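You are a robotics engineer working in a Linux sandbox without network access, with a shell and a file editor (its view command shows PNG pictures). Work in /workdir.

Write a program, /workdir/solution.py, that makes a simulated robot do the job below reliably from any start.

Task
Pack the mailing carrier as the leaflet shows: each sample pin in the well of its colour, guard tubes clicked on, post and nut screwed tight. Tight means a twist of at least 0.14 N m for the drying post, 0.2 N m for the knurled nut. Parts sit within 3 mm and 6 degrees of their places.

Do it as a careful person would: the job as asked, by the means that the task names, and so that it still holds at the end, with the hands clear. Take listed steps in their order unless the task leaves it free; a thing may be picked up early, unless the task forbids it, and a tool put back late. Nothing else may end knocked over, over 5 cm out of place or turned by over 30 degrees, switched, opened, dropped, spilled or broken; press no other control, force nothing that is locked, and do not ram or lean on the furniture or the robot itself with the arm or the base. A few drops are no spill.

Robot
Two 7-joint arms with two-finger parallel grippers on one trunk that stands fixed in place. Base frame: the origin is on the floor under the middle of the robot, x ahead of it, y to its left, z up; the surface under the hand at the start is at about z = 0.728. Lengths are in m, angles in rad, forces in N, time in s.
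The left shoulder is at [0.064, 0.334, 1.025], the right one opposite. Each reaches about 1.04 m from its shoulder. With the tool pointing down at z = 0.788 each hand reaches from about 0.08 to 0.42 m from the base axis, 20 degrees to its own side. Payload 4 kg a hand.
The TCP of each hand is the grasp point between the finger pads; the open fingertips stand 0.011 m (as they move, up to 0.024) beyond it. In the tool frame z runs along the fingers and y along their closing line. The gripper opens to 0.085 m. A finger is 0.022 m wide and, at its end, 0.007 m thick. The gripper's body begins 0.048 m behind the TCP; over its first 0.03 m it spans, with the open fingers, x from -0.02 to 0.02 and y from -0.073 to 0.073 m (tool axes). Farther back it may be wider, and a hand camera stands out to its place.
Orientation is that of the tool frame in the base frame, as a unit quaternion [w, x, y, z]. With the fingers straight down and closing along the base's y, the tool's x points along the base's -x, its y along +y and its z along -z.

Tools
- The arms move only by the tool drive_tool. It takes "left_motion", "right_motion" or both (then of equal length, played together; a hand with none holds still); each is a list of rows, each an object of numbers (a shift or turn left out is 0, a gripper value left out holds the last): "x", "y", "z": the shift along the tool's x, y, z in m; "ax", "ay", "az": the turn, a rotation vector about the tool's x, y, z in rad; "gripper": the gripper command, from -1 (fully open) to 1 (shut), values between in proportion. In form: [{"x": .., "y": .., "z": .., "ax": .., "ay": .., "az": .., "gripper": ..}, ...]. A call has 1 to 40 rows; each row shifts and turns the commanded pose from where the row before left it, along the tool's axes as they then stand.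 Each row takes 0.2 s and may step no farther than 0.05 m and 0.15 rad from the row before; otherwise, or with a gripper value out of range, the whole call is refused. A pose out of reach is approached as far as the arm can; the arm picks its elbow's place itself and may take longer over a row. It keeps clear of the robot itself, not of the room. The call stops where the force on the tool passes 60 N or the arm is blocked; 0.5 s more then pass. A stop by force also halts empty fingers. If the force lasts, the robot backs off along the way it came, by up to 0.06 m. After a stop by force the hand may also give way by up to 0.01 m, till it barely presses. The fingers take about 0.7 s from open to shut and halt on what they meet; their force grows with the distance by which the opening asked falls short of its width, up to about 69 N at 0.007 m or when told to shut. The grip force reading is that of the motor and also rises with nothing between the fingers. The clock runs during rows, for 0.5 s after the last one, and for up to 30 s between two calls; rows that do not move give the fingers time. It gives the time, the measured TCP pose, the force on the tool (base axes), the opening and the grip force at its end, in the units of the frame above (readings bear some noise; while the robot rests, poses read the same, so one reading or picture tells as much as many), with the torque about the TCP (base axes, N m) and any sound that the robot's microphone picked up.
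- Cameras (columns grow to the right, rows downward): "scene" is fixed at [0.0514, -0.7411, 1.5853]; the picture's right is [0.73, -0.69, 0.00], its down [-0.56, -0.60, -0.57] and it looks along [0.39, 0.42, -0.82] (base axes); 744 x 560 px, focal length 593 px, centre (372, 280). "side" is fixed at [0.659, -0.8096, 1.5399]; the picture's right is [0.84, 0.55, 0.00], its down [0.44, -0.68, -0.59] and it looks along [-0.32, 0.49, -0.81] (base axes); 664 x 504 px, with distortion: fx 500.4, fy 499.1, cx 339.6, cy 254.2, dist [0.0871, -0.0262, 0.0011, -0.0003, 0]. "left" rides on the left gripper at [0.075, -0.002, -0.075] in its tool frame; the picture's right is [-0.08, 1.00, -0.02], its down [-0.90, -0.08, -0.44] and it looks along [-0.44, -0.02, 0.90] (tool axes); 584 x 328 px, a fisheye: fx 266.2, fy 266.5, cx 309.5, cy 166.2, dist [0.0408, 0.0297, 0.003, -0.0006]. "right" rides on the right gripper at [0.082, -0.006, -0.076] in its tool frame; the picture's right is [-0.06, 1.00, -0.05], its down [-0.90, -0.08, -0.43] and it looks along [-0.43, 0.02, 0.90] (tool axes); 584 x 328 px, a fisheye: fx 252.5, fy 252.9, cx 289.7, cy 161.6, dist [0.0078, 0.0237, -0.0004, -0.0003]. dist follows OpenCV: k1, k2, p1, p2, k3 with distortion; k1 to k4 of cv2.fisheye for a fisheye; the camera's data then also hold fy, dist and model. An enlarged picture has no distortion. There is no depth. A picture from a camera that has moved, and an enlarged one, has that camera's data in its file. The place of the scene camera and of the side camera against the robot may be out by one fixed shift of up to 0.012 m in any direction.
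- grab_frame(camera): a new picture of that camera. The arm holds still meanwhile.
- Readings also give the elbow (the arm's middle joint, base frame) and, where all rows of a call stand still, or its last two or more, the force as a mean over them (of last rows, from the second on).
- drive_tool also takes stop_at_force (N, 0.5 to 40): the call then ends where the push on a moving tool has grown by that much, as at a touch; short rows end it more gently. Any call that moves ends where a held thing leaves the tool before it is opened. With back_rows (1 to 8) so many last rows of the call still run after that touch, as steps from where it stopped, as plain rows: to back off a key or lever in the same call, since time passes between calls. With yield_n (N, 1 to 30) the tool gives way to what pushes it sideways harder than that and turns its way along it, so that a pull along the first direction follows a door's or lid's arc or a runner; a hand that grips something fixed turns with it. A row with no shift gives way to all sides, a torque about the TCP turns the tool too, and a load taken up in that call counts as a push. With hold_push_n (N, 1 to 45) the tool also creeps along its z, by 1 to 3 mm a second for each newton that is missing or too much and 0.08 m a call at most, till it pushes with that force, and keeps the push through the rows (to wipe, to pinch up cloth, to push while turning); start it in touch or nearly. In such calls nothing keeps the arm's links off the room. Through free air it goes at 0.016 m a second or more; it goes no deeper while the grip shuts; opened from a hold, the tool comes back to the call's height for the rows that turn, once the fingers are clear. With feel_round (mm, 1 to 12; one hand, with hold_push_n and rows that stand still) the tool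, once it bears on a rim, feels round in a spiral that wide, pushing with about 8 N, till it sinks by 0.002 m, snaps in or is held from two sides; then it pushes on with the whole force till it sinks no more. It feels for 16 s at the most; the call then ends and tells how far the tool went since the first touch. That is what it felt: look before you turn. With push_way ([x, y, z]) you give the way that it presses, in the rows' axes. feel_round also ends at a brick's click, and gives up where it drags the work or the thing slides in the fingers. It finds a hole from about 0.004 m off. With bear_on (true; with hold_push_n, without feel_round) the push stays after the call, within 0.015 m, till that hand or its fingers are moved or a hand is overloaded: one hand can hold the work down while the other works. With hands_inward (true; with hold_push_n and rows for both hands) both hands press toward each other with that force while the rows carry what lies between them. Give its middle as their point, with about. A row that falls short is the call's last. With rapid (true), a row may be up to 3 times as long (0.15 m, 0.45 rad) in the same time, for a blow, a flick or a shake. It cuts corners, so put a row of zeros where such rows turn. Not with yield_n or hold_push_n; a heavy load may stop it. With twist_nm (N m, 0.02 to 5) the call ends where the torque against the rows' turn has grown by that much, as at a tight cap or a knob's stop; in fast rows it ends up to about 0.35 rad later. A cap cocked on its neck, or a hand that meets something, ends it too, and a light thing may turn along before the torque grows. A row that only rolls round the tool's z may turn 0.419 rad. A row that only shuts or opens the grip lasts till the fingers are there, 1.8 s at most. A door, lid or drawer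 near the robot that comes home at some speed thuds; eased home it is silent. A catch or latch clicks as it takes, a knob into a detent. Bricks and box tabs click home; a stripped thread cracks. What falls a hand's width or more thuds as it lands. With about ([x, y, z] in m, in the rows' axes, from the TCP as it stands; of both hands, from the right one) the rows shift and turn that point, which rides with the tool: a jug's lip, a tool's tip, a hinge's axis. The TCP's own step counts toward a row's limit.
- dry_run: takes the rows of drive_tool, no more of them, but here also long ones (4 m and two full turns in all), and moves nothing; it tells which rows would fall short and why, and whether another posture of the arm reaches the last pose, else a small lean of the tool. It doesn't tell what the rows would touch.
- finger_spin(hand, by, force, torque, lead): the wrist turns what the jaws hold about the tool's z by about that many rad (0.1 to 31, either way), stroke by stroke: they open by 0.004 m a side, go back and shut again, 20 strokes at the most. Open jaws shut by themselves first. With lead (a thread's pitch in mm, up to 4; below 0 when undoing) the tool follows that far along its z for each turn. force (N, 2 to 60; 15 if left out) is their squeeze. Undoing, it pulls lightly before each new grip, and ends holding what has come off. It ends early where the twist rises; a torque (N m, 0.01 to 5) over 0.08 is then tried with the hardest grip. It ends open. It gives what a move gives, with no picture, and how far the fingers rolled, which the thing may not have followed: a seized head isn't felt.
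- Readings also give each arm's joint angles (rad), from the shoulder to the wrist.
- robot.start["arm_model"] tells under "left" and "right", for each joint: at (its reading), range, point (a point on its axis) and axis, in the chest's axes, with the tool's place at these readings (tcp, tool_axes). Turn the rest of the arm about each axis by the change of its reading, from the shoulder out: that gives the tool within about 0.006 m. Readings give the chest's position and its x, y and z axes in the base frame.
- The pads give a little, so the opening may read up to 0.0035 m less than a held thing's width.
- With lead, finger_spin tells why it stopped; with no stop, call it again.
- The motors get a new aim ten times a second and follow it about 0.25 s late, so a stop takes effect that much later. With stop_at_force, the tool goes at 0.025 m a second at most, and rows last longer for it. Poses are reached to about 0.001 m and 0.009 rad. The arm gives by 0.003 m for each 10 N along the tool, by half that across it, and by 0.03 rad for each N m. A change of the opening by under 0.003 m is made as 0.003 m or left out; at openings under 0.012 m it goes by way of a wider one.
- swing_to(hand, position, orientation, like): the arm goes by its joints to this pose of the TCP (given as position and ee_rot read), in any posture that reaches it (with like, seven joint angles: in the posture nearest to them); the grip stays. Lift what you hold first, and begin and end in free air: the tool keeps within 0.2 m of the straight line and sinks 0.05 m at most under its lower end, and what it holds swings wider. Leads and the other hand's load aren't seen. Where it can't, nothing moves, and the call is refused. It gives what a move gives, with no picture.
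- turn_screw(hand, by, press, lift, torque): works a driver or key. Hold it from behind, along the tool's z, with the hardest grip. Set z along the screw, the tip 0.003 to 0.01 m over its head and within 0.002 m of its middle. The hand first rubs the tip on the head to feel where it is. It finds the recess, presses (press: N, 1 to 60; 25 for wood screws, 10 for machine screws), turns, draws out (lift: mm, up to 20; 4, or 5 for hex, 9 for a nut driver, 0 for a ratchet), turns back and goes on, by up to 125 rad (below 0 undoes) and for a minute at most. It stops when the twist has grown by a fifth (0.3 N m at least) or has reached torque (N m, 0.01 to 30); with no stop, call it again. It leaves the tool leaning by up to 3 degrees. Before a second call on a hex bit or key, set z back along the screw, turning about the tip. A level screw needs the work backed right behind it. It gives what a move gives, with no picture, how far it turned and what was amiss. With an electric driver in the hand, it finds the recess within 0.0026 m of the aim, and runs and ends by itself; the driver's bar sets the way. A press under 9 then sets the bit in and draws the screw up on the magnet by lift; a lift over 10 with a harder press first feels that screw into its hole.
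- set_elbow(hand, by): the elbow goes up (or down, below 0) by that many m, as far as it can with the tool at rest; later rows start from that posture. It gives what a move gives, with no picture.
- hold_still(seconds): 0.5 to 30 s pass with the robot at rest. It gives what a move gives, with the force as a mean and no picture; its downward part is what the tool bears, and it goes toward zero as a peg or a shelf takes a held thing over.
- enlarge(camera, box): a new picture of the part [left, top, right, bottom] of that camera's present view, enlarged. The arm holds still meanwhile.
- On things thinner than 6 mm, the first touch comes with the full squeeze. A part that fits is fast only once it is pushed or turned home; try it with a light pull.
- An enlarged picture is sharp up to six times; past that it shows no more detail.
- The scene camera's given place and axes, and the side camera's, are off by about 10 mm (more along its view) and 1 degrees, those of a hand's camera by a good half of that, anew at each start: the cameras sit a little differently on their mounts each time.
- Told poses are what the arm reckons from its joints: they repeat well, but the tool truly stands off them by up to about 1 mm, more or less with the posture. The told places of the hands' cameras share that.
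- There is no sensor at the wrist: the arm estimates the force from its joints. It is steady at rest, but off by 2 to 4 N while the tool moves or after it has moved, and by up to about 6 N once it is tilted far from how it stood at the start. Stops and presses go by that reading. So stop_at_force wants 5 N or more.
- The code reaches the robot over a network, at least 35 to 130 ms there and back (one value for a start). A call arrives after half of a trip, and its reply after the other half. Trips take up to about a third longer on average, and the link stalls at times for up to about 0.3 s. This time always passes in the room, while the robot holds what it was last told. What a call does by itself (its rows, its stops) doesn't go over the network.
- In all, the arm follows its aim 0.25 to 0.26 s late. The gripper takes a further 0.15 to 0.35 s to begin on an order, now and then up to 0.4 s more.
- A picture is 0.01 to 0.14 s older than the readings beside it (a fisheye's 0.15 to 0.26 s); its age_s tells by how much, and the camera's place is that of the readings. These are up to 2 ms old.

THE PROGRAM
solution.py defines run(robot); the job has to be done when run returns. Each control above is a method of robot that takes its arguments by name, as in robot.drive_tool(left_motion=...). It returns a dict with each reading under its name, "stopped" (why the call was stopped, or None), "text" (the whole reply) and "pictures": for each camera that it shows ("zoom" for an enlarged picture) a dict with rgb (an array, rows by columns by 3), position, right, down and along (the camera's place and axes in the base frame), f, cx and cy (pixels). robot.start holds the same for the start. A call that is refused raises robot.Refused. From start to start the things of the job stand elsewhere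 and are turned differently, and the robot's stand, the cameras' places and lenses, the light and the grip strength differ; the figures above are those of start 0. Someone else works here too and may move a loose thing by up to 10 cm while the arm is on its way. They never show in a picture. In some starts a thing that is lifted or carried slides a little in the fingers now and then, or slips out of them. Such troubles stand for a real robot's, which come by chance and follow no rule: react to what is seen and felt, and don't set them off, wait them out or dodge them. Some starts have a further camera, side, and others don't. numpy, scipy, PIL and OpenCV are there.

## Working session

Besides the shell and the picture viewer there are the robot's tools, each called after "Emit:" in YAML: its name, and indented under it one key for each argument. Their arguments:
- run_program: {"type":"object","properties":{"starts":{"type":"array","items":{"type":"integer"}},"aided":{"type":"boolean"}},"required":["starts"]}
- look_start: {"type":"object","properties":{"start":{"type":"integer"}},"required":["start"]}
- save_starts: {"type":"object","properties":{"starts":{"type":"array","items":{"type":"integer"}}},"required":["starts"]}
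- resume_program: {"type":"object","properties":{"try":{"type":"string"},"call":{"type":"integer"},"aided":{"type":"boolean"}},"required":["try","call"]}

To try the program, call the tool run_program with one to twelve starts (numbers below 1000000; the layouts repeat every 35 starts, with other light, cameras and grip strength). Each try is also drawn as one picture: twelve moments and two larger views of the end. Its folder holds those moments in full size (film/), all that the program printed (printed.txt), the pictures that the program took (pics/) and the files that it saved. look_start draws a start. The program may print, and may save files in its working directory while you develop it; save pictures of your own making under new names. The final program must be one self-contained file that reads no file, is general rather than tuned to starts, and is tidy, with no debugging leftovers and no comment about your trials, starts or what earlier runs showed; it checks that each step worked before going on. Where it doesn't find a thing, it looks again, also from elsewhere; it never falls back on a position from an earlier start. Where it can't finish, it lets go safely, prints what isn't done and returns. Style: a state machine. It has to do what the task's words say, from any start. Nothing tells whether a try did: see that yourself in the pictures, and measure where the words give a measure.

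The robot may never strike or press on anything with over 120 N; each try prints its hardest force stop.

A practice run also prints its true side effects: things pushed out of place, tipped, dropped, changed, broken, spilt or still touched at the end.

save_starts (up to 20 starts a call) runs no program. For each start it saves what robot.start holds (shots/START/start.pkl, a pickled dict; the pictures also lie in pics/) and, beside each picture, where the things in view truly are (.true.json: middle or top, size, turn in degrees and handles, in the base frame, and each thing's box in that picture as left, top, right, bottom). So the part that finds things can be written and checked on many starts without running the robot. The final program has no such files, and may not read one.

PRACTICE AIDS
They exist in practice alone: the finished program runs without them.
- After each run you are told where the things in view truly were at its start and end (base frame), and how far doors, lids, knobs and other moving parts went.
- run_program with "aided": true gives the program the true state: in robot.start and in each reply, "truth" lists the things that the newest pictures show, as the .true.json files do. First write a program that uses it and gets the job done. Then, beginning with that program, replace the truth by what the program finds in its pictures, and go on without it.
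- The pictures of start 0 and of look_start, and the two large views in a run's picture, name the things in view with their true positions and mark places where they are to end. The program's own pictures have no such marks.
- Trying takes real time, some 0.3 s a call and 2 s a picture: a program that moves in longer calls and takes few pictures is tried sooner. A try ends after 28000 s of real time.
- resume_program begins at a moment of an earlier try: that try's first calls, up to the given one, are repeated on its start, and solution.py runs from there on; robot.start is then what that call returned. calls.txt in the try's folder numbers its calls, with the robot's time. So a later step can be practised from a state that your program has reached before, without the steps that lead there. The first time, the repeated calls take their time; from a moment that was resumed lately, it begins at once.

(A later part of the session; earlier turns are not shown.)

```bash
cd /workdir && cat src/30_vision.py src/40_search.py src/45_stereo.py
```

```text
# ---------------------------------------------------------------------------------------------
# Measuring in pictures
# ---------------------------------------------------------------------------------------------

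def camera_pose(data):
    axes = np.column_stack([data["right"], data["down"], data["along"]])
    return Pose(np.array(data["position"], float), Rotation.from_matrix(axes).as_matrix())


def lens_pixels(data, rays):
    """Where directions in a camera's own axes fall in its picture."""
    x, y, z = np.moveaxis(rays, -1, 0)
    if data.get("model") == "fisheye":
        across = np.maximum(np.hypot(x, y), 1e-12)
        angle = np.arctan2(across, z)
        gain = angle * np.polyval([*data["dist"][::-1], 1.0], angle ** 2) / across
    else:
        gain = 1 / np.maximum(z, 1e-6)
        if data.get("model") == "radial":
            squared = np.minimum((x * x + y * y) * gain ** 2, 1.0)
            gain = gain * (1 + data["dist"][0] * squared + data["dist"][1] * squared ** 2)
    return np.stack([x * gain * data["f"] + data["cx"] - 0.5,
                     y * gain * data.get("fy", data["f"]) + data["cy"] - 0.5], axis=-1)


def sample(image, pixels):
    return cv2.remap(image, pixels.astype(np.float32), None, cv2.INTER_LINEAR,
                     borderMode=cv2.BORDER_REPLICATE)


class Picture:
    """A picture with the pose of its camera and, for a hand's camera, the hand that blocks the view."""

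    def __init__(self, data, camera, tool=None, boxes=()):
        self.data, self.camera, self.tool, self.boxes = data, camera, tool, boxes
        self.rgb = np.ascontiguousarray(data["rgb"])
        self.size = np.array(self.rgb.shape[1::-1])

    @cached_property
    def smooth(self):
        return cv2.GaussianBlur(self.rgb.astype(np.float32), (0, 0), 0.8)

    @cached_property
    def grain(self):
        """The step between neighbouring pixels that noise alone makes."""
        return max(float(np.median(length(np.diff(self.smooth[::4], axis=1)))), 0.3)

    def pixels(self, points):
        return lens_pixels(self.data, self.camera.inward(points))

    def pixel_size(self, point):
        return self.camera.inward(point)[2] / self.data["f"]

    def shows(self, points, margin=3):
        """Whether points lie in the picture and are not behind the hand."""
        pixels = self.pixels(points)
        shown = ((pixels > margin) & (pixels < self.size - 1 - margin)).all(axis=-1)
        if len(self.boxes):
            eye = self.tool.inward(self.camera.p)
            sight = self.tool.inward(points) - eye + 1e-12
            for low, high in self.boxes:
                a, b = (low - eye) / sight, (high - eye) / sight
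                enter, leave = np.minimum(a, b).max(axis=-1), np.maximum(a, b).min(axis=-1)
                shown &= (enter > leave) | (enter > 1) | (leave < 0)
        return shown

    def plan_view(self, centre, half, cell):
        """The picture laid on the level plane through centre: rows run along y, columns along x."""
        steps = np.arange(-round(half / cell), round(half / cell) + 1) * cell
        points = centre + np.stack([*np.meshgrid(steps, steps), np.zeros((len(steps),) * 2)], -1)
        blur = 0.45 * cell / self.pixel_size(centre)
        image = cv2.GaussianBlur(self.smooth, (0, 0), blur) if blur > 0.8 else self.smooth
        return sample(image, self.pixels(points)), points

    def nearest_edges(self, pixels, normals, window):
        """For each pixel, how far along its normal the likeliest edge lies, and how distinct it is."""
        steps = np.linspace(-1, 1, 2 * int(2 * window + 3) + 1) * int(2 * window + 3) / 2
        line = pixels[:, None] + normals[:, None] * steps[:, None]
        aside = (normals[:, ::-1] * [1.5, -1.5])[:, None]
        left, middle, right = (sample(self.smooth, line + k * aside) for k in (-1, 0, 1))
        profile = (left + middle + right) / 3
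        slope = length(profile[:, 2:] - profile[:, :-2])
        skew = length(right - left)[:, 2:-2] / 3
        before, here, after = slope[:, :-2], slope[:, 1:-1], slope[:, 2:]
        peak = (here > before) & (here >= after) & (here > 1.6 * self.grain) & (here > 2 * skew)
        distinct = peak * here / (here + 3 * self.grain)
        best = np.argmax(distinct * np.exp(-(steps[2:-2] / window) ** 2), axis=1)
        at = np.arange(len(pixels)), best
        bend = np.minimum(before[at] - 2 * here[at] + after[at], -1e-6)
        return steps[2:-2][best] + np.clip(0.25 * (before[at] - after[at]) / bend, -1, 1), distinct[at]


@dataclass
class Fit:
    pose: Pose
    support: float
    shown: float


def match_edges(picture, shape, pose, screens, window):
    """The shape's edges that should show, and by how many windows the picture's lie off them."""
    points, tangents = shape.edges(pose, picture.camera.p)
    shown = picture.shows(points)
    for screen in screens:
        shown &= ~screen.hides(points, picture.camera.p)
    if shown.sum() < 20:
        return None
    points, tangents = points[shown], tangents[shown]
    pixels = picture.pixels(points)
    normals = unit(picture.pixels(points + 1e-5 * tangents) - pixels)[:, ::-1] * [1, -1]
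    offsets, distinct = picture.nearest_edges(pixels, normals, window)
    slopes = np.stack([((picture.pixels(points + 1e-5 * way) - pixels) * normals).sum(axis=1) / 1e-5
                       for way in np.eye(3)], axis=1)
    return points, slopes / window, offsets / window, distinct, shown


def fit_pose(picture, shape, guess, play, axes=np.eye(3), search=2.5 * MM, screens=()):
    """Moves the shape from guess until its edges lie on those in the picture.

    play holds how far it may plausibly be shifted along, and turned about, the three axes.
    screens are parts that may stand in front of it.
    """
    pose, moved, firmness = guess, np.zeros(6), np.diag(1 / np.square(play))
    size = picture.pixel_size(guess.outward(shape.middle)) if picture else 0.0
    for stage in (0, 0.2, 0.4, 0.6, 0.8, 1, 1):
        reach = search ** (1 - stage) * (0.3 * MM) ** stage
        match = size > 0 and match_edges(picture, shape, pose, screens, max(reach / size, 1.5 ** (2 - stage)))
        if not match:
            return Fit(guess, 0.0, 0.0)
        points, slopes, offsets, distinct, shown = match
        middle = pose.outward(shape.middle)
        jacobian = np.hstack([slopes @ axes, np.cross(points - middle, slopes) @ axes])
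        misses = offsets
        for spread in np.linspace(0.7, 0.25, 5):
            weighted = jacobian.T * distinct ** 2 / (spread ** 2 + misses ** 2) / 8
            step = np.linalg.solve(weighted @ jacobian + firmness, weighted @ offsets - firmness @ moved)
            misses = offsets - jacobian @ step
        pose = pose.turned(turn(axes @ step[3:]), middle).shifted(axes @ step[:3])
        moved += step
    return Fit(pose, float(np.mean((distinct > 0) & (np.abs(misses) < 0.6))), float(shown.mean()))


def best_fit(picture, shape, guesses, play, enough=0.85, **options):
    """Fits from one guess after another, until a fit has support enough."""
    fits = []
    for guess in guesses:
        fits.append(fit_pose(picture, shape, guess, play, **options))
        if fits[-1].support > enough:
            break
    return max(fits, key=lambda fit: fit.support)


# ---------------------------------------------------------------------------------------------
# Finding things in pictures
# ---------------------------------------------------------------------------------------------

STANDING = [np.eye(3)]
LYING = [turn_onto(UP, axis) for axis in heading(around(36))]
UPSIDE_DOWN = [turn([np.pi, 0, 0])]


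def edge_directions(image, grain):
    """Per pixel, the doubled angle of the edge's normal as a vector; it is short where no edge is."""
    gx, gy = (cv2.Sobel(image, -1, *order) / 8 for order in ((1, 0), (0, 1)))
    xx, yy, xy = ((a * b).sum(axis=2) for a, b in ((gx, gx), (gy, gy), (gx, gy)))
    scale = xx + yy + (1.5 * grain) ** 2 + 0.2 * cv2.GaussianBlur(xx + yy, (0, 0), 3)
    return (xx - yy) / scale, 2 * xy / scale


def likely_poses(picture, shape, turns, centre, half):
    """Poses of the shape, resting within half of centre, at which its outline matches; best first."""
    eye, cell = picture.camera.p, max(0.7 * MM, shape.radius / 55, picture.pixel_size(centre))
    poses = [shape.resting(R, centre) for R in turns]
    outlines = [shape.edges(pose, eye) for pose in poses]

    def nearness(heights, level):
        return np.exp(-((heights - level) / (9 * MM)) ** 2)

    heights = outlines[0][0][:, 2]
    anchor = flat(centre) + UP * max(heights[::10], key=lambda level: nearness(heights, level).sum())
    plan, places = picture.plan_view(anchor, half + shape.reach + 8 * MM, cell)
    fields, scores = edge_directions(plan, picture.grain), []
    for points, tangents in outlines:
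        laid = on_level(eye, points, anchor[2])
        along = azimuth_of(on_level(eye, points + 1e-4 * tangents, anchor[2]) - laid)
        weights = nearness(points[:, 2], anchor[2])
        columns, rows = np.round((laid - anchor)[:, :2] / cell).astype(int).T
        reach = np.abs([columns, rows]).max()
        kernels = np.zeros((2, 2 * reach + 1, 2 * reach + 1), np.float32)
        for kernel, wave in zip(kernels, (np.cos, np.sin)):
            np.add.at(kernel, (rows + reach, columns + reach), -wave(2 * along) * weights / weights.sum())
        scores.append(sum(cv2.filter2D(image, -1, kernel, borderType=cv2.BORDER_CONSTANT)
                          for image, kernel in zip(fields, kernels)))
    best = np.max(scores, axis=0) * (np.abs(places - anchor).max(axis=2) < half)
    peaks = zip(*np.nonzero((best > 0.33) & (best == cv2.dilate(best, np.ones((13, 13))))))
    return [(best[at], poses[np.argmax([score[at] for score in scores])].shifted(places[at] - anchor))
            for at in sorted(peaks, key=lambda at: -best[at])]


def spot_carrier(picture, shape, centre, half, levels, sixths=1):
    """Finds the base at one of the levels above centre, trying so many sixths of a turn."""
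    turns = [turn(UP * yaw) for yaw in around(48)[:8 * sixths]]
    matches = [match for level in levels
               for match in likely_poses(picture, shape, turns, centre + UP * level, half)[:2]]
    for _, guess in sorted(matches, key=lambda match: -match[0])[:4]:
        fit = fit_pose(picture, shape, guess, [0.02] * 3 + [0.02, 0.02, 0.2], search=3.5 * MM)
        if fit.support > 0.6 and fit.shown > 0.5:
            return fit.pose
    return None


def facing(picture, pose, radius, height):
    """Points of a ring round a part's axis, on the side that the camera sees."""
    side = azimuth_of(pose.inward(picture.camera.p))
    return pose.outward(radius * heading(side + np.linspace(-1, 1, 15)) + UP * height)


def cap_evidence(picture, tube, pose):
    """On what share of its girth a tube at that pose shows a white cap next to its clear body."""
    rings = np.array([facing(picture, pose, tube.radius, share * tube.height)
                      for share in (0.94, 0.88, 0.79, 0.68)])
    if picture.shows(rings).mean() < 0.6:
        return 0.0
    red = sample(picture.smooth, picture.pixels(rings))[..., 0]
    return float(np.mean(red[:2].min(axis=0) > 1.04 * red[2:].max(axis=0) + 2))


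def fit_resting(picture, shape, guess, thorough=False):
    """Measures a part that rests at about guess: plumb or level, unless the picture says otherwise."""
    lying = abs(guess.axis[2]) < 0.7
    axis = unit(flat(guess.axis)) if lying else UP * np.sign(guess.axis[2])
    square = guess.turned(turn_onto(guess.axis, axis), guess.outward(shape.middle))
    offsets = [np.zeros(3), *(2 * MM * heading(around(6) + azimuth_of(axis)) if thorough else ())]
    options = {"search": (1.5 if lying else 2.5) * MM}
    shifts = [6 * MM, 6 * MM, 8 * MM]
    held = best_fit(picture, shape, map(square.shifted, offsets), shifts + [1e-4, 1e-4, 0.2], **options)
    if held.support > 0.9:
        return held
    free = best_fit(picture, shape, [guess, held.pose][:1 + thorough], shifts + [0.2] * 3, **options)
    return free if free.support > held.support + 0.07 else held


def fit_lying_tube(picture, tube, guess):
    """Finds the cap's end of a tube that lies at about guess, and measures the tube. None if no cap shows."""
    def capped(pose):
        return cap_evidence(picture, tube, pose)

    ends = (guess, guess @ Pose(UP * tube.height, UPSIDE_DOWN[0]))
    guess = max((end.shifted(end.axis * slide * MM) for slide in sorted(range(-6, 7), key=abs) for end in ends),
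                key=capped)
    fit = fit_resting(picture, tube, guess, thorough=True) if capped(guess) > 0.4 else None
    return fit if fit and capped(fit.pose) > 0.55 else None


def tint(picture, shape, pose, points):
    """The hue (degrees) and saturation of those of the shape's points that show; NaN if none does."""
    points = pose.outward(points[~shape.hides(points, pose.inward(picture.camera.p))])
    points = points[picture.shows(points)]
    if len(points) < 5:
        return np.nan, np.nan
    hue, saturation, _ = cv2.cvtColor(sample(picture.smooth, picture.pixels(points)[None]) / 255,
                                      cv2.COLOR_RGB2HSV)[0].T
    vivid = saturation >= np.median(saturation)
    return middle_hue(hue[vivid]), float(np.median(saturation[vivid]))


def middle_hue(hues):
    """The median of hues, with the seam of the colour circle laid at cyan, which no part has."""
    return np.nanmedian((np.asarray(hues) + 180) % 360 - 180, axis=0)


def well_hues(picture, shape, pose):
    return np.array([tint(picture, shape, pose, well.skin())[0] for well in shape.lathes[1:7]])


def hue_gap(a, b):
    return np.abs((np.subtract(a, b) + 180) % 360 - 180)


# ---------------------------------------------------------------------------------------------
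# Mapping what else is in the way
# ---------------------------------------------------------------------------------------------

def relief(pictures, centre, half):
    """Points on the edges of all that stands round centre, by stereo from three places above it."""
    eye = pictures[0].camera.p
    cell = (eye[2] - centre[2]) / 400
    plans, seen = [], []
    for picture in pictures:
        plan, places = picture.plan_view(centre, half, cell)
        plan = np.log(plan + 25)
        plans.append(plan - cv2.GaussianBlur(plan, (0, 0), 2.5))
        coarse = cv2.erode(picture.shows(places[::4, ::4]).astype(np.float32), np.ones((5, 5)))
        seen.append(cv2.resize(coarse, plan.shape[:2], interpolation=cv2.INTER_NEAREST))

    def energy(image):
        return cv2.blur(cv2.transform(image * image, np.ones((1, 3))), (7, 7))

    strength = energy(plans[0])
    noise = np.percentile(strength, 40)
    slope = sum(cv2.Sobel(plans[0], -1, *order) ** 2 for order in ((1, 0), (0, 1))).sum(axis=2)
    rows, columns = np.nonzero((strength > 10 * noise) & (seen[0] > 0)
                               & (slope > 0.7 * cv2.dilate(slope, np.ones((5, 5)))))
    baselines = [(picture.camera.p - eye)[:2] / cell for picture in pictures[1:]]
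    parallaxes = np.arange(-0.7, 1.9, 1 / length(baselines).max())
    costs = np.empty((len(parallaxes), len(rows)), np.float32)
    for cost, parallax in zip(costs, parallaxes):
        total, views = 0.05, 0.05
        for plan, shown, baseline in zip(plans[1:], seen[1:], baselines):
            shift = np.column_stack([np.eye(2), baseline * parallax])
            other, shown = (cv2.warpAffine(image, shift, plan.shape[:2]) for image in (plan, shown))
            unlike = energy(other - plans[0])[rows, columns] / (strength + energy(other))[rows, columns]
            total += np.minimum(unlike, 1.0) * (shown[rows, columns] > 0.99)
            views += shown[rows, columns] > 0.99
        cost[:] = total / views
    best, each = np.clip(costs.argmin(axis=0), 1, len(costs) - 2), np.arange(len(rows))
    before, here, after = (costs[best + k, each] for k in (-1, 0, 1))
    rival = np.where(np.abs(np.arange(len(costs))[:, None] - best) > 3, costs, 2.0).min(axis=0)
    parallax = np.interp(best + 0.5 * (before - after) / np.maximum(before - 2 * here + after, 1e-3),
                         np.arange(len(costs)), parallaxes)
    points = (eye + (places[rows, columns] - eye) / (1 + parallax[:, None]))[(here < 0.22) & (rival > here + 0.13)]
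    points = points[cKDTree(points).query_ball_point(points, 6 * MM, return_length=True) >= 10]
    points = points[np.unique(np.round(points / (3 * MM)), axis=0, return_index=True)[1]]
    return points[cKDTree(points).query_ball_point(points, 0.025, return_length=True) >= 12]


def leaflet_sheet(points, table):
    """Finds the leaning sheet among the points. Returns points all over it and its level direction."""
    high = points[points[:, 2] > table + 0.03]
    if len(high) < 60:
        return None
    triples = np.random.default_rng(0).choice(high, (400, 3))
    normals = unit(np.cross(triples[:, 1] - triples[:, 0], triples[:, 2] - triples[:, 0]))
    near = np.abs(high @ normals.T - (triples[:, 0] * normals).sum(axis=1)) < 6 * MM
    near &= (np.abs(normals[:, 2]) > 0.1) & (np.abs(normals[:, 2]) < 0.8)
    sheet = high[near[:, near.sum(axis=0).argmax()]]
    if len(sheet) < 60:
        return None
    middle = sheet.mean(axis=0)
    normal = np.linalg.svd(sheet - middle, full_matrices=False)[2][2]
    along = unit(np.cross(normal, UP))
    slope = np.cross(along, normal)
    spread = np.sort((sheet - middle) @ along)
    run = max(np.split(spread, np.nonzero(np.diff(spread) > 0.07)[0] + 1), key=len)
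    return np.array([middle + along * side + slope * (table + height - middle[2]) / slope[2]
                     for side in np.arange(run[0] - 0.015, run[-1] + 0.02, 0.01)
                     for height in np.arange(0.004, LEAFLET_HEIGHT, 0.008)]), along
```

```bash
cd /workdir && cat src/60_cell.py src/70_calib.py src/75_survey.py
```

```text
# ---------------------------------------------------------------------------------------------
# The work cell: what stands where, and how the arms get about in it
# ---------------------------------------------------------------------------------------------

@dataclass(eq=False)
class Part:
    """A part. well is, for a pin, the number of the well of its colour.

    support tells how well it showed when last looked for; with none, it is merely kept clear of.
    """
    kind: str
    shape: Shape
    pose: Pose
    well: int | None = None
    support: float = 1.0

    @property
    def sort(self):
        return self.kind, self.well

    @property
    def middle(self):
        return self.pose.outward(self.shape.middle)

    @property
    def upright(self):
        return self.pose.axis[2] > 0.7

    @property
    def skin(self):
        return self.pose.outward(self.shape.skin)

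    def hides(self, points, eye):
        return self.shape.hides(self.pose.inward(points), self.pose.inward(eye))

    def envelops(self, points, margin):
        local = self.pose.inward(points) - self.shape.middle
        return ((length(flat(local)) < self.shape.radius + margin)
                & (np.abs(local[..., 2]) < self.shape.height / 2 + 2 * margin))


class Cell:
    """The robot's two arms and its knowledge of the table."""

    def __init__(self, robot):
        self.arms = [Arm(robot, "right"), Arm(robot, "left")]
        self.table = ROUGH_TABLE_HEIGHT
        self.carrier = None
        self.parts = []
        self.clutter = self.unknown_ground()

    def unknown_ground(self):
        """Stand-in obstacles until the table is mapped: low things anywhere, the leaflet behind."""
        points = np.array([(x, y, self.table + 0.125) for x in np.arange(0.2, 1.2, 0.015)
                           for y in np.arange(-0.7, 0.7, 0.015)])
        if self.carrier is None:
            return points + UP * 0.08
        away = flat(points - self.carrier.pose.p)
        rise = np.clip((length(away) - 0.09) / np.tan(20 * DEG), 0.125, LEAFLET_HEIGHT) - 0.125
        points[:, 2] += rise * (np.abs(azimuth_of(away)) < 95 * DEG)
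        return points[length(away) > 0.09]

    def obstacles(self, without=None):
        return np.vstack([self.clutter] + [part.skin for part in (self.carrier, *self.parts)
                                           if part and part is not without])

    def gaps(self, tool, boxes, obstacles):
        """For each box of a hand at that pose, the distance to the obstacles and to the table."""
        upward = tool.R[2]
        lowest = tool.p[2] + np.minimum(boxes[:, 0] * upward, boxes[:, 1] * upward).sum(axis=1)
        points = tool.inward(obstacles[obstacles[:, 2] > lowest.min() - 0.03])
        near = ((points > boxes[:, 0].min(axis=0) - 0.03) & (points < boxes[:, 1].max(axis=0) + 0.03))
        return np.minimum(box_gaps(points[near.all(axis=1)], boxes), 0.03), lowest - self.table

    def route(self, arm, goal, joints, boxes, obstacles):
        """The lowest clear way to goal. A long one follows the joints, so that the wrist never winds up."""
        count = 2 + int(max(np.abs(joints - arm.joints).max() / 0.1, length(goal.p - arm.aim.p) / 0.012))
        shares = np.linspace(0, 1, count)
        if length(goal.p - arm.aim.p) < 0.1 and length(turn_vector(arm.aim.R.T @ goal.R)) < 0.3:
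            poses = [arm.aim.toward(goal, share) for share in shares]
        else:
            model = [arm.chain.forward(arm.joints + share * (joints - arm.joints)) for share in shares]
            first, last = model[0].inverse() @ arm.aim, model[-1].inverse() @ goal
            poses = [pose @ first.toward(last, share) for pose, share in zip(model, shares)]
        heights = np.linspace(arm.aim.p[2], goal.p[2], count)
        for i, pose in enumerate(poses):
            from_end = min(length(flat(pose.p - end.p)) + 0.1 * length(turn_vector(end.R.T @ pose.R))
                           for end in (arm.aim, goal))
            margin = min(0.02, 0.4 * from_end)
            while margin > 0.5 * MM and np.min(self.gaps(
                    Pose(flat(pose.p) + UP * heights[i], pose.R), boxes, obstacles)) < margin:
                heights[i] += 0.01
        heights = np.minimum(np.maximum.accumulate(heights), np.maximum.accumulate(heights[::-1])[::-1])
        heights = np.max([heights, np.r_[heights[1:], 0], np.r_[0, heights[:-1]]], axis=0)
        return [Pose(flat(pose.p) + UP * z, pose.R) for pose, z in zip(poses, heights)] + [goal]

    def travel(self, arm, goal, opening=None):
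        """Takes the hand to goal through free air, with the other arm out of the way."""
        for other in self.arms:
            if other is not arm:
                self.park(other)
        self.go(arm, goal, opening)

    def go(self, arm, goal, opening=None):
        joints = arm.chain.posture(goal)
        if joints is None:
            raise Setback("a pose is out of the arm's reach")
        boxes = arm.boxes(max(arm.opening, opening or 0.0))
        if arm.load:
            skin = arm.in_hand.outward(arm.load.shape.skin)
            boxes = np.vstack([boxes, [[skin.min(axis=0), skin.max(axis=0)]]])
        route = self.route(arm, goal, joints, boxes, self.obstacles(arm.load))
        rows = arm.rows_through(route, 0.03 if arm.load else 0.04)
        if opening is not None:
            rows[0].update(arm.grip_row(opening))
        if arm.drive(rows):
            if abs(arm.joints[2]) > 0.5:
                arm.note(arm.command("set_elbow", hand=arm.side, by=0.3))
            return
        if arm.reply["stopped"]:
            raise Setback(arm.reply["stopped"])
        safe = UP * (self.table + 0.26)
        arm.rise(max(safe[2] - arm.aim.p[2], 0.0))
        above = next(pose for pose in (goal.shifted(UP * max(safe[2] - goal.p[2], 0.0) * share)
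                                       for share in (1, 0.7, 0.4, 0)) if arm.chain.posture(pose) is not None)
        if not (arm.swing(above, arm.chain.posture(above)) and arm.move(goal)):
            raise Setback("the arm did not get to its goal")

    def park(self, arm):
        """Draws an arm back in front of its own shoulder, out of the other's way."""
        outward = np.sign(arm.chain.shoulder[1]) * 25 * DEG
        rest = Pose(flat(arm.chain.shoulder) + 0.28 * heading(outward) + UP * (ROUGH_TABLE_HEIGHT + 0.33),
                    tool_turn(outward, 0.0))
        if length(arm.tool.p - rest.p) > 0.02:
            self.go(arm, rest)

    def viewpoints(self, arm, point, tilts, distances, asides=(0.0,)):
        """Reachable, clear tool poses from which the arm's camera looks at point."""
        obstacles, boxes = self.obstacles(), arm.boxes()
        for view in itertools.product(wrapped(around(12)), np.multiply(tilts, DEG), distances, asides):
            pose = arm.viewpoint(point, *view)
            if arm.chain.strain(pose) < 1.5 and np.min(self.gaps(pose, boxes, obstacles)) > 0.015:
                yield pose

    def look_down(self, point, distance, favourite=None):
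        """Brings whichever camera does it best over point. Returns that arm, or None if none can."""
        def cost(choice):
            arm, pose = choice
            return (4 * angle_between(pose.outward(arm.mount.p) - point, UP) + arm.chain.strain(pose)
                    + 0.1 * np.abs(arm.chain.posture(pose) - arm.joints).max()
                    + 0.6 * length(pose.p - arm.tool.p) - 2 * (arm is favourite))

        choices = [(arm, pose) for arm in self.arms if not (arm.load and arm.load.kind == "cover")
                   for pose in self.viewpoints(arm, point, (-15, 0, 15, 30, 45), [distance])]
        if not choices:
            return None
        arm, pose = min(choices, key=cost)
        self.travel(arm, pose, None if arm.load else WIDE_OPEN)
        return arm


# ---------------------------------------------------------------------------------------------
# Calibration on the base
# ---------------------------------------------------------------------------------------------

def telling_views(arm, point, poses, count):
    """Picks the poses that together tell most about the camera's mount and the kit's size."""
    def information(pose):
        camera = pose @ arm.mount
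        sight = point - camera.p
        slopes = np.hstack([camera.R * 5 * MM, np.cross(camera.R.T, sight).T * 0.003,
                            np.eye(3) * 0.02, sight[:, None] * 0.02]) / (0.3 * MM)
        return slopes.T @ slopes

    left, known, chosen = {pose: information(pose) for pose in poses}, np.eye(10), []
    while left and len(chosen) < count:
        chosen.append(max(left, key=lambda pose: np.linalg.slogdet(known + left[pose])[1]))
        known = known + left.pop(chosen[-1])
    return sorted(chosen, key=lambda pose: arm.chain.posture(pose)[6], reverse=bool(arm.joints[6] > 0))


def solve_mounts(sightings, guess):
    """Finds the corrections of both cameras, the base's pose and the factor on the kit's size.

    sightings holds, for each arm, pairs of the told camera pose and the base's pose seen from it.
    """
    def unpack(x):
        corrections = [Pose(row[:3], turn(row[3:])) for row in x[:12].reshape(2, 6)]
        yaw = azimuth_of(guess.R[:, 0]) + x[15]
        return corrections, Pose(guess.p + x[12:15], turn(UP * yaw)), 1 + x[16]

    def misses(x):
        corrections, base, factor = unpack(x)
        rows = [x[:12] / np.tile(np.repeat([6 * MM, 0.01], 3), 2), x[17:] / (0.4 * MM)]
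        for pairs, correction, offset in zip(sightings, corrections, (x[17:], -x[17:])):
            for told, seen in pairs:
                found = told @ correction @ Pose(seen.p * factor, seen.R)
                rows += [(found.p - base.p - offset) / (0.25 * MM), turn_vector(found.R @ base.R.T) / 0.0015]
        return np.concatenate(rows)

    return unpack(least_squares(misses, np.zeros(20), loss="soft_l1", f_scale=2.0, x_scale=1e-3).x)


# ---------------------------------------------------------------------------------------------
# Keeping track of the loose parts
# ---------------------------------------------------------------------------------------------

class Survey:
    """Looks for the loose parts and maps the table round them."""

    HEIGHT, PITCH, TILE = 0.43, 0.23, 0.085

    def __init__(self, cell, shapes, hues, steps):
        self.cell, self.shapes, self.hues, self.steps = cell, shapes, hues, steps
        self.edges, self.eyes = np.empty((2, 0, 3))
        self.sheet, self.along = np.empty((0, 3)), np.array([0.0, 1.0, 0.0])
        self.mapped = []
        self.fallen = set()

    def shortfall(self, sort):
        return (sum(step.sort == sort for step in self.steps)
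                - sum(part.sort == sort for part in self.cell.parts if part.support))

    def missing(self):
        return sum(max(self.shortfall(sort), 0) for sort in {step.sort for step in self.steps})

    def identify(self, arm, picture, kind, fit):
        """The part that a fit stands for, or None if its outline or colour is not that kind's."""
        if not fit or fit.support < (0.52 if kind == "tube" else 0.6) or fit.shown < 0.6:
            return None
        shape = self.shapes[kind]
        hue, saturation = tint(picture, shape, fit.pose, shape.skin)
        own_hue, palest, deepest = COLOURS[kind]
        if not palest <= saturation <= deepest or (own_hue is not None and hue_gap(hue, own_hue) > 20):
            return None
        well = int(hue_gap(hue, self.hues[arm]).argmin()) if kind == "pin" else None
        return Part(kind, shape, fit.pose, well, fit.support)

    def examine(self, arm, picture, part):
        """A known part as the picture shows it, or None if it is not there."""
        return self.identify(arm, picture, part.kind, fit_resting(picture, part.shape, part.pose, thorough=True))

    def discover(self, arm, picture, kind, centre, half):
        """The parts of that kind that rest in the square round centre."""
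        shape, sheet = self.shapes[kind], cKDTree(self.sheet)
        ground = flat(centre) + UP * (self.cell.table + (0.012 if kind == "post" else 0.004))
        for turns in [STANDING, LYING] if kind in self.fallen else [LYING if kind == "tube" else STANDING]:
            measure = fit_lying_tube if kind == "tube" and turns is LYING else fit_resting
            for _, guess in likely_poses(picture, shape, turns, ground, half)[:25]:
                sight = np.linspace(guess.p, picture.camera.p, 80)
                if (sheet.query(sight)[0].min() > 8 * MM
                        and not self.cell.carrier.envelops(sight + guess.R @ shape.middle, 0.0).any()):
                    yield self.identify(arm, picture, kind, measure(picture, shape, guess))

    def in_plain_view(self, picture, part):
        points = part.skin[::7]
        shown = picture.shows(points)
        for other in (self.cell.carrier, *self.cell.parts) if shown.any() else ():
            if other is not part and other.support:
                shown &= ~other.hides(points, picture.camera.p)
        return shown.mean() > 0.9

    def scan(self, arm, centre, half):
        """Looks at the square round centre, and brings the list of parts up to date."""
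        picture = arm.look(flat(centre) + UP * (self.cell.table + 0.02), 1.25 * half + 0.015)
        if picture is None:
            return
        known = [part for part in self.cell.parts
                 if np.abs(flat(part.middle - centre)).max() < half - 0.01 and self.in_plain_view(picture, part)]
        finds = [self.examine(arm, picture, part) for part in known]
        for kind in {step.kind for step in self.steps}:
            finds += self.discover(arm, picture, kind, centre, half)
        for part in known:
            part.support = 0.0
        for find in sorted(filter(None, finds), key=lambda find: -find.support):
            self.note(find, picture.camera.p)
        self.cell.parts = [part for part in self.cell.parts if part.support or self.shortfall(part.sort) > 0]
        self.redraw()

    def note(self, find, eye):
        """Enters a find, unless a better one on the same line of sight explains what was seen."""
        sight = find.middle + unit(eye - find.middle) * np.arange(-0.12, 0.12, 0.003)[:, None]
        twins = [part for part in self.cell.parts
                 if part.kind == find.kind and length(part.middle - find.middle) < 0.016]
        rivals = twins or [part for part in self.cell.parts if part.envelops(
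            find.middle if part.kind == "cover" else sight, -1 * MM).any()]
        if any(rival.support >= find.support for rival in rivals):
            return
        for part in self.cell.parts:
            if find.envelops(part.middle, 0.0) or part.envelops(find.middle, 0.0):
                part.support = 0.0
        self.cell.parts = [part for part in self.cell.parts if part not in twins] + [find]

    def redraw(self):
        """Makes the map of the clutter: all edges that are no part's, and the whole leaflet."""
        for part in (self.cell.carrier, *self.cell.parts):
            levels = np.linspace(part.skin[:, 2].min(), part.skin[:, 2].max(), 9)[:, None, None]
            sights = on_level(self.eyes, self.edges, levels)
            foreign = ~part.envelops(sights, 5 * MM).any(axis=0)
            self.edges, self.eyes = self.edges[foreign], self.eyes[foreign]
        self.cell.clutter = np.vstack([self.edges[self.edges[:, 2] > self.cell.table + 4 * MM], self.sheet])

    def map_from(self, arm, centre, half):
        """Takes two small steps aside, and adds to the map what the three views show."""
        pictures, home = [arm.look(centre, half)], arm.aim
        for side in (-30 * DEG, 30 * DEG):
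            arm.move(home.shifted(0.07 * heading(azimuth_of(arm.chain.shoulder - home.p) + side)))
            pictures.append(arm.look(centre, half))
        if all(pictures):
            points = relief(pictures, centre, half)
            self.edges = np.vstack([self.edges, points])
            self.eyes = np.vstack([self.eyes, np.broadcast_to(pictures[0].camera.p, points.shape)])
            self.redraw()
            self.sheet, self.along = leaflet_sheet(self.edges, self.cell.table) or (self.sheet, self.along)
            self.redraw()

    def stations(self, centre, shift):
        """Places in front of the leaflet to look down on, nearest to centre first."""
        ahead = np.cross(self.along, UP) * np.sign(self.along[1])
        base = flat(self.cell.carrier.pose.p) + UP * self.cell.table
        places = [base + self.PITCH * ((across + shift) * self.along + (row + shift) * ahead)
                  for across in range(-2, 3) for row in (0, -1, -2)]
        return sorted((place for place in places if place[0] > 0.12),
                      key=lambda place: np.hypot((place - centre) @ self.along, 1.5 * (place - centre) @ ahead))

    def agenda(self):
        """Where to look for what is missing: where it was last seen, then farther and farther off."""
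        leads = [part.middle for part in self.cell.parts if not part.support]
        centre = leads[0] if leads else self.cell.carrier.pose.p - [0.08, 0, 0]
        return [*leads, *self.stations(centre, 0.0), *self.stations(centre, 0.5)]

    def visit(self, place):
        """Looks over the wide ground round place, and maps it if that is not yet done."""
        place = flat(place) + UP * self.cell.table
        arm = self.cell.look_down(place, self.HEIGHT)
        if arm:
            for corner in heading(around(4) + 45 * DEG):
                self.scan(arm, place + corner * self.TILE * np.sqrt(2), self.TILE + 0.01)
            if not near_any(place, self.mapped, 0.17):
                self.map_from(arm, place, 0.24)
                self.mapped.append(place)

    def inspect(self, place, arm):
        """Looks closely at the ground round place, with that arm if it can."""
        if not near_any(place, self.mapped, 0.17):
            self.visit(place)
        arm = self.cell.look_down(flat(place) + UP * self.cell.table, 0.3, arm)
        if arm:
            self.scan(arm, place, 0.09)
```

```bash
cd /workdir && cat src/80_plan.py hooks.py log.py edit.py
```

```text
# ---------------------------------------------------------------------------------------------
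# The steps of the job, and how to take hold of a part for one
# ---------------------------------------------------------------------------------------------

@dataclass(frozen=True)
class Handling:
    """How a kind of part is handled. Lengths are in mm, angles in degrees."""
    width: float         # between the jaws
    lowest_pad: float    # how far over its foot the fingertips stay
    pinch_lying: float   # how far from its foot it is taken when it lies
    squeeze: float       # by how much the opening asked falls short of the width
    tilt_at_seat: float  # how far the fingers may lean when it is fitted
    entry: float         # the height over its seat at which it first meets the carrier
    entered: float       # the height over its seat down to which it slides without force


HANDLING = {
    "pin": Handling(22.5, 11.5, 15, 4, 21, 10, 1.5),
    "tube": Handling(22.4, 13, 20, 5, 21, 8, 3.8),
    "post": Handling(24.3, 56, 55, 5, 1, 13, 7),
    "cover": Handling(35.6, 79, 85, 7, 41, 60, 2.5),
    "washer": Handling(26, 1.5, 4, 3, 11, 22, 3),
    "nut": Handling(28, 6, 11, 5, 1, 14, 10.3),
}
THREAD_PITCH = 1.25 * MM
# The hue of each kind, if it has one, and its least and greatest saturation.
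COLOURS = {"pin": (None, 0.17, 1), "tube": (None, 0, 1), "post": (None, 0, 1), "cover": (None, 0, 1),
           "washer": (10, 0.35, 1), "nut": (45, 0.3, 1)}
LEAST_TWIST = {"post": 0.14, "nut": 0.2}
STANDING_UP_TILT = 70
DETOUR = 10.0


@dataclass(eq=False)
class Step:
    """A part of that kind goes onto the carrier, with its foot at seat."""
    kind: str
    seat: np.ndarray
    well: int | None = None

    @property
    def sort(self):
        return self.kind, self.well


def leaflet_steps(scale):
    wells = WELL_CIRCLE * heading(around(6))
    seats = ([("pin", well + UP * WELL_FLOOR, number) for number, well in enumerate(wells)]
             + [("tube", well + UP * 39.4, None) for well in wells]
             + [(kind, UP * height, None) for kind, height in
                (("post", WELL_FLOOR), ("cover", 14.7), ("washer", 107.7), ("nut", 116.05))])
    return [Step(kind, seat * scale * MM, well) for kind, seat, well in seats]


@dataclass
class Grip:
    """A way to take a part: the tool's pose, the part's width between the jaws and their opening."""
    tool: Pose
    width: float
    opening: float = 0.0
    arm: Arm | None = None
    cost: float = np.inf

    def tilt_on(self, part):
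        """By how many degrees the fingers lean from the part's axis."""
        return angle_between(self.tool.axis, -part.pose.axis) / DEG


@dataclass
class Plan:
    """Take part with grip and bring the tool to goal: at the seat of step or, with none, on the table."""
    part: Part
    grip: Grip
    goal: Pose
    step: Step | None
    cost: float


def cheapest(choices):
    return min((choice for choice in choices if choice and choice.cost < np.inf),
               key=lambda choice: choice.cost, default=None)


class Planner:
    """Chooses arm, grip and goal. A part may have to be laid more handily, or stood up, on its way."""

    def __init__(self, cell, scale):
        self.cell, self.mm = cell, scale * MM
        self.free_places = []

    def grips(self, part):
        """All ways to take the part, as lists of those that hold it alike."""
        rule, axis = HANDLING[part.kind], part.pose.axis
        width = rule.width * self.mm

        def grip(R, point, bite, width):
            return Grip(Pose(point + R[:, 2] * (bite - fingertip(width)), R), width)

        if part.upright:
            for tilt in np.radians([0, 10, -10, 20, -20, 30, 40]):
                height = rule.lowest_pad * self.mm + 4 * MM * np.cos(tilt) + 11 * MM * abs(np.sin(tilt))
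                yield [grip(turn_onto(UP, axis) @ tool_turn(azimuth, tilt), part.pose.outward(UP * height),
                            4 * MM, width) for azimuth in around(24)]
            return
        pinch = part.pose.outward(UP * rule.pinch_lying * self.mm)
        ways = [(0, tilt, 0, pinch, width) for tilt in (0, 15, -22, -29, 30, -35, 45, 55)]
        ways += [(0, tilt, roll, pinch, width) for tilt in (0, 20) for roll in (-18, 18)]
        if part.kind == "tube":
            ways += [(90, tilt, 0, part.middle, part.shape.height) for tilt in (0, -15, 15, 30, 45)]
        for (*angles, point, span), half_turn in itertools.product(ways, (0, np.pi)):
            aside, tilt, roll = np.radians(angles)
            R = turn(axis * roll) @ tool_turn(azimuth_of(axis) + aside + half_turn, tilt)
            corner = 11 * MM * abs(R[2, 0]) + (span / 2 + 9 * MM) * abs(R[2, 1])
            room = point[2] - part.skin[:, 2].min() - 1.2 * MM
            yield [grip(R, point, min((corner - room) / R[2, 2], 6 * MM), span)]

    def pose_cost(self, arm, tool, opening, obstacles, lift):
        """How awkward and how tight it is to bring the tool down by lift to that pose."""
        strain = arm.chain.strain(tool, tool.shifted(UP * lift))
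        if strain == np.inf:
            return strain
        boxes = arm.boxes(opening)
        gaps, heights = self.cell.gaps(tool, boxes, obstacles)
        for height in np.arange(0.025, lift + 0.02, 0.03) if gaps.min() > 0 else ():
            gaps = np.minimum(gaps, self.cell.gaps(tool.shifted(UP * height), boxes, obstacles)[0])
        fingers, rest = gaps[:4].min() / MM, min(gaps[4:].min(), heights[4:].min()) / MM
        if fingers < 0.4 or rest < 3:
            return np.inf
        return strain + 3 / fingers + 8 / rest + 0.03 * abs(arm.chain.posture(tool)[6])

    def usable_grips(self, part, arms, most_tilt):
        """The best grip of each arm for each way to hold the part that leans no more from its axis."""
        obstacles = self.cell.obstacles(part)
        for grips, arm in itertools.product(self.grips(part), arms):
            if grips[0].tilt_on(part) < most_tilt:
                effort = 2 * angle_between(grips[0].tool.axis, -UP) + length(arm.tool.p - self.cell.carrier.middle)
                for slack, extra in ((12 * MM, 0.0), (6 * MM, 1.5)):
                    best = cheapest(replace(grip, arm=arm, opening=grip.width + slack, cost=effort + extra
                                            + self.pose_cost(arm, grip.tool, grip.width + slack, obstacles, HOVER))
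                                    for grip in grips)
                    if best:
                        yield best
                        break

    def deliver(self, part, grip, targets, step=None):
        """The best plan to bring the part in that grip to one of the targets: (pose, cost) pairs."""
        obstacles, held = self.cell.obstacles(part), part.pose.inverse() @ grip.tool
        lift = self.clear_height(step) if step else HOVER
        return cheapest(Plan(part, grip, pose @ held, step, grip.cost + cost
                             + self.pose_cost(grip.arm, pose @ held, grip.opening, obstacles, lift))
                        for pose, cost in targets)

    def transfer(self, part, grips, targets, step=None):
        best = None
        for grip in sorted(grips, key=lambda grip: grip.cost):
            if targets and (best is None or grip.cost + min(cost for _, cost in targets) + 0.6 < best.cost):
                best = cheapest([best, self.deliver(part, grip, targets, step)])
        return best

    def clear_height(self, step):
        """How high over its seat a part is clear of all that is on the carrier."""
        return self.cell.carrier.shape.height - step.seat[2] + 0.012

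    def rest_places(self, part):
        """The best few of the places where parts have stood that are free now."""
        others = cKDTree(flat(self.cell.obstacles(part)))
        rooms = [others.query(flat(place))[0] - part.shape.radius for place in self.free_places]
        ranked = sorted(zip(rooms, self.free_places), key=lambda pair: length(
            pair[1] - self.cell.carrier.pose.p + [0.12, 0, 0]) - 4 * min(pair[0], 0.04))
        return [place for room, place in ranked if room > 0.008][:5]

    @staticmethod
    def upright_at(part, foot, cost):
        upright = turn_onto(part.pose.axis, UP) @ part.pose.R
        return [(Pose(foot, turn(UP * yaw) @ upright), cost) for yaw in around(18)]

    def seat_targets(self, part, step):
        return self.upright_at(part, self.cell.carrier.pose.outward(step.seat), 0.0)

    def standing_targets(self, part):
        """Upright poses on free places from which one arm can take the part straight to the carrier."""
        def serves(arm, *points):
            return arm.chain.strain(*(Pose(p + UP * 0.14, tool_turn(azimuth_of(p - arm.chain.shoulder), 0.0))
                                      for p in points)) < np.inf

        return [target for rank, place in enumerate(self.rest_places(part))
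                if any(serves(arm, place, self.cell.carrier.pose.p) for arm in self.cell.arms)
                and not (part.upright and length(place - part.pose.p) < 0.03)
                for target in self.upright_at(part, place, DETOUR + 0.25 * rank)]

    def lying_targets(self, part):
        """Lying poses on free places from which the part can be stood up."""
        start, targets = part.pose, []
        for place, axis in itertools.product(self.rest_places(part), heading(around(10))):
            level = unit(flat(start.axis) + 1e-6)
            R = turn(UP * (azimuth_of(axis) - azimuth_of(level))) @ turn_onto(start.axis, level) @ start.R
            part.pose = part.shape.resting(R, place)
            onward = cheapest(self.usable_grips(part, self.cell.arms, STANDING_UP_TILT))
            if onward:
                targets.append((part.pose, 2 * DETOUR + onward.cost))
        part.pose = start
        return targets

    def plan(self, part, step, arms, held=None):
        """How to bring the part nearer to its step's seat, with one of the arms or in the grip held."""
        def grips(most_tilt):
            if held:
                return [held] if held.tilt_on(part) < most_tilt + 4 else []
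            return self.usable_grips(part, arms, most_tilt)

        direct = step and self.transfer(part, grips(HANDLING[part.kind].tilt_at_seat),
                                        self.seat_targets(part, step), step)
        upright = direct or self.transfer(part, grips(STANDING_UP_TILT), self.standing_targets(part))
        return upright if upright or part.upright else self.transfer(part, grips(180), self.lying_targets(part))




# ---- dev hooks ----
import pickle, time, traceback
np.set_printoptions(precision=4, suppress=True, linewidth=200)
PICS = []
_look = Arm.look
def _logged_look(self, point, radius):
    pic = _look(self, point, radius)
    if pic is not None:
        d = {k: v for k, v in pic.data.items() if k != 'rgb'}
        PICS.append(dict(n=self.robot.last_zoom, side=self.side, data=d, cam=(pic.camera.p, pic.camera.R), tool=(pic.tool.p, pic.tool.R), opening=float(self.opening), point=point, radius=radius,
                         by=[f.name for f in traceback.extract_stack()[-5:-1]]))
        pic.n = self.robot.last_zoom
    return pic
Arm.look = _logged_look
class Spy:
    def __init__(s, robot):
        s._r = robot; s.start = robot.start; s.Refused = robot.Refused; s.n = 0; s.t = 0; s.real = {}; s.log = open('spy.txt', 'w'); s.last_zoom = 0; s.truth = robot.start.get('truth')
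    def __getattr__(s, name):
        def call(**kw):
            t = time.time(); s.n += 1
            try: r = getattr(s._r, name)(**kw)
            except s.Refused as e:
                print(s.n, name, 'REFUSED', e, file=s.log, flush=True); raise
            s.real[name] = s.real.get(name, 0) + time.time() - t; s.t = r.get('time', s.t)
            if r.get('truth'): s.truth = r['truth']
            if r['pictures']: s.last_zoom += 1
            h = kw.get('hand') or kw.get('camera') or ('left' if 'left_motion' in kw else 'right')
            by = [f.name for f in traceback.extract_stack()[-7:-2] if f.name not in ('drive', 'move', '_logged_look', 'wrapper', 'run', 'main', 'settle', 'go', '<module>', '_run_code')][-3:]
            args = {k: (len(v) if k.endswith('motion') else v) for k, v in kw.items() if k not in ('hand', 'camera', 'like', 'orientation')}
            if h + '_position' in r:
                extra = [l for l in r['text'].split('\n') if not l.startswith(('left_', 'right_', 'chest', 'time', 'truth')) and 'joints allow' not in l]
                info = f"p {r[h+'_position']} F {r[h+'_force']} M {r[h+'_moment']} w {r[h+'_opening']} {r[h+'_finger_force']} q {np.round(r[h+'_joint angles'],1).tolist()} {extra or ''}"
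            else: info = f'pic {s.last_zoom}'
            print(s.n, s.t, '/'.join(by), name, h[0], args, info, file=s.log, flush=True)
            return r
        return call
def finish_dev(robot, t0, extra=None):
    pickle.dump((PICS, extra), open('pics.pkl', 'wb'))
    print('real', round(time.time() - t0), {k: round(v) for k, v in robot.real.items()}, 'cpu', round(time.process_time()))

SPY = None
def DEBUG(*a):
    print('   #', *[np.round(x, 2) if isinstance(x, (float, np.ndarray, np.floating)) else x for x in a], file=SPY.log, flush=True)
FITS = []
_fit_pose = fit_pose
def fit_pose(picture, shape, guess, play, axes=np.eye(3), **kw):
    f = _fit_pose(picture, shape, guess, play, axes, **kw)
    st = [x.name for x in traceback.extract_stack()]
    if 'scan' not in st and 'spot_carrier' not in st and picture is not None:
        by = [n for n in st if hasattr(Packer, n)][-1]
        d = (f.pose.outward(shape.middle) - guess.outward(shape.middle)) @ axes / MM
        if all(g['n'] != picture.n or g['support'] < f.support - 0.03 for g in FITS[-30:]):
            DEBUG('fit', by, 'pic', picture.n, 'sup', f.support, 'shown', f.shown, 'moved', d, 'deg', angle_between(f.pose.axis, guess.axis) / DEG)
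        FITS.append(dict(n=picture.n, by=by, lathes=[(l.outside, l.bore, l.at) for l in shape.lathes], pose=(f.pose.p, f.pose.R), guess=(guess.p, guess.R), support=f.support))
    return f
_plan = Planner.plan
def _logged_plan(self, part, *a):
    t = time.process_time(); p = _plan(self, part, *a)
    DEBUG('plan', part.kind, part.well, np.round(part.middle * 1e3), part.pose.axis, p and f"{p.grip.arm.side} tilt {round(np.arcsin(p.grip.tool.R[2,0]) / DEG)} w {round(p.grip.opening * 1e3)} cost {p.grip.cost:.1f} {p.cost:.1f} to {np.round(p.goal.p, 3).tolist()}", 'cpu', time.process_time() - t)
    return p
Planner.plan = _logged_plan
_scan = Survey.scan
def scan(self, *a):
    def names(): return {(p.kind[0:2] + str('' if p.well is None else p.well), bool(p.support), tuple(np.round(p.middle * 1e3).astype(int).tolist()), round(p.support, 2)) for p in self.cell.parts}
    def only(A, B): return [(x[0], x[2], x[3]) for x in A if not any(x[:2] == y[:2] and length(np.subtract(x[2], y[2])) < 8 for y in B)]
    A = names(); _scan(self, *a); B = names()
    if only(A, B) or only(B, A): DEBUG('scan pic', SPY.last_zoom, 'gone', only(A, B), 'new', only(B, A), 'missing', self.missing())
Survey.scan = scan
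_sb = Setback.__init__
def _sb_init(self, text):
    DEBUG('SETBACK', text); Exception.__init__(self, f'[{SPY.n}] {text}')
Setback.__init__ = _sb_init
import io
class _Out(pickle.Pickler):
    def persistent_id(s, o):
        if isinstance(o, Spy): return 'SPY'
        if isinstance(o, type) and globals().get(o.__name__) is o and o.__module__ == Pose.__module__: return o.__name__
class _In(pickle.Unpickler):
    def persistent_load(s, k): return globals()[k]
def _keep(name):
    inner = getattr(Packer, name)
    def state(self):
        if SPY.n: _Out(open(f'state_{SPY.n}.pkl', 'wb')).dump((self, name))
        if SPY.t > LIMIT: raise RuntimeError('time limit')
        DEBUG('STATE', name)
        return inner(self)
    state.__name__ = name
    setattr(Packer, name, state)
for _n in ('approach', 'align', 'recover'): _keep(_n)
LIMIT, RESUME = 2600, None
def run(robot):
    global SPY
    t0 = time.time(); SPY = Spy(robot)
    if RESUME:
        import base64, zlib
        SPY.n = RESUME[0]; P, name = _In(io.BytesIO(zlib.decompress(base64.b64decode(RESUME[1])))).load()
        P.find_base = getattr(P, name)
    else: P = Packer(SPY)
    try: main(P)
    except Exception: print(traceback.format_exc())
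    c = P.cell
    print('sim', SPY.t, 'calls', SPY.n, end=' ')
    finish_dev(SPY, t0, P.survey and dict(scale=P.planner.mm / MM, base=(c.carrier.pose.p, c.carrier.pose.R), table=c.table, fits=FITS, edges=P.survey.edges, sheet=P.survey.sheet,
        hues=list(P.survey.hues.values()), parts=[(p.kind, p.well, p.pose.p, p.pose.R) for p in c.parts], free=P.planner.free_places))
def main(P): P.run()
import sys,re
# log.py run first last [all]
run,a,b=sys.argv[1],int(sys.argv[2]),int(sys.argv[3]); full=len(sys.argv)>4; n=0
for l in open(f'/workdir/runs/{run}/spy.txt'):
    if l[0].isdigit(): n=int(l.split()[0])
    if a<=n<=b:
        if not full and (' enlarge ' in l or ' hold_still ' in l and not l.rstrip().endswith("']")): continue
        l=re.sub(r"\{'(left|right)_motion': (\d+)",r"{\2",l).replace('drive_tool ','').replace(', ',' ').replace("'",'').replace('np.float64','').replace('np.float32','')
        l=re.sub(r'(\d\.\d{4})\d+',r'\1',l); l=re.sub(r' +',' ',l); l=re.sub(r'(?<=[ \[-])0\.(?=\d)','.',l)
        if not full: l=re.sub(r' q \[[^\]]*\]','',l)
        print(l.rstrip()[:420])
def sub(path, old, new, count=1):
    path='/workdir/'+path; s=open(path).read(); assert old in s, (path, old[:60]); open(path,'w').write(s.replace(old,new,count))
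def between(path, a, b, new):
    path='/workdir/'+path; s=open(path).read(); i=s.index(a); j=s.index(b,i) if b else len(s); open(path,'w').write(s[:i]+new+s[j:])
```

```bash
cd /workdir && ls runs/011_start5 | grep -v state_ ; cat runs/011_start5/printed.txt; grep -n "inserted post" runs/011_start*/spy.txt | head -20
```

```text
calls.txt
film
film.png
pics
pics.pkl
printed.txt
solution.py
spy.txt
insert: [279] the pin does not go onto its seat
carry: [671] stopped in row 6 (right hand): the held thing left the tool; the commanded pose is now the measured one
take: [691] the tube has shifted
approach: [698] the tube is not where it was
approach: [705] the tube is not where it was
screw: [895] the post does not run down its thread
screw: [938] the post does not run down its thread
screw: [981] the post does not run down its thread
screw: [1178] the post does not run down its thread
screw: [1494] the post does not run down its thread
screw: [1705] the post does not run down its thread
tighten: [1871] the post does not get tight
tighten: [2038] the post does not get tight
not done: post, cover, washer, nut
sim 2554.7 calls 2045 real 3703 {'drive_tool': 2093, 'hold_still': 515, 'enlarge': 687, 'set_elbow': 38, 'swing_to': 6} cpu 344
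runs/011_start1/spy.txt:1254:   # inserted post [-0.36 -0.06  4.34]
runs/011_start11/spy.txt:1085:   # inserted post [-0.13  0.19  4.75]
runs/011_start2/spy.txt:1518:   # inserted post [-0.48 -0.    4.29]
runs/011_start5/spy.txt:1270:   # inserted post [-0.25 -0.02  4.44]
```

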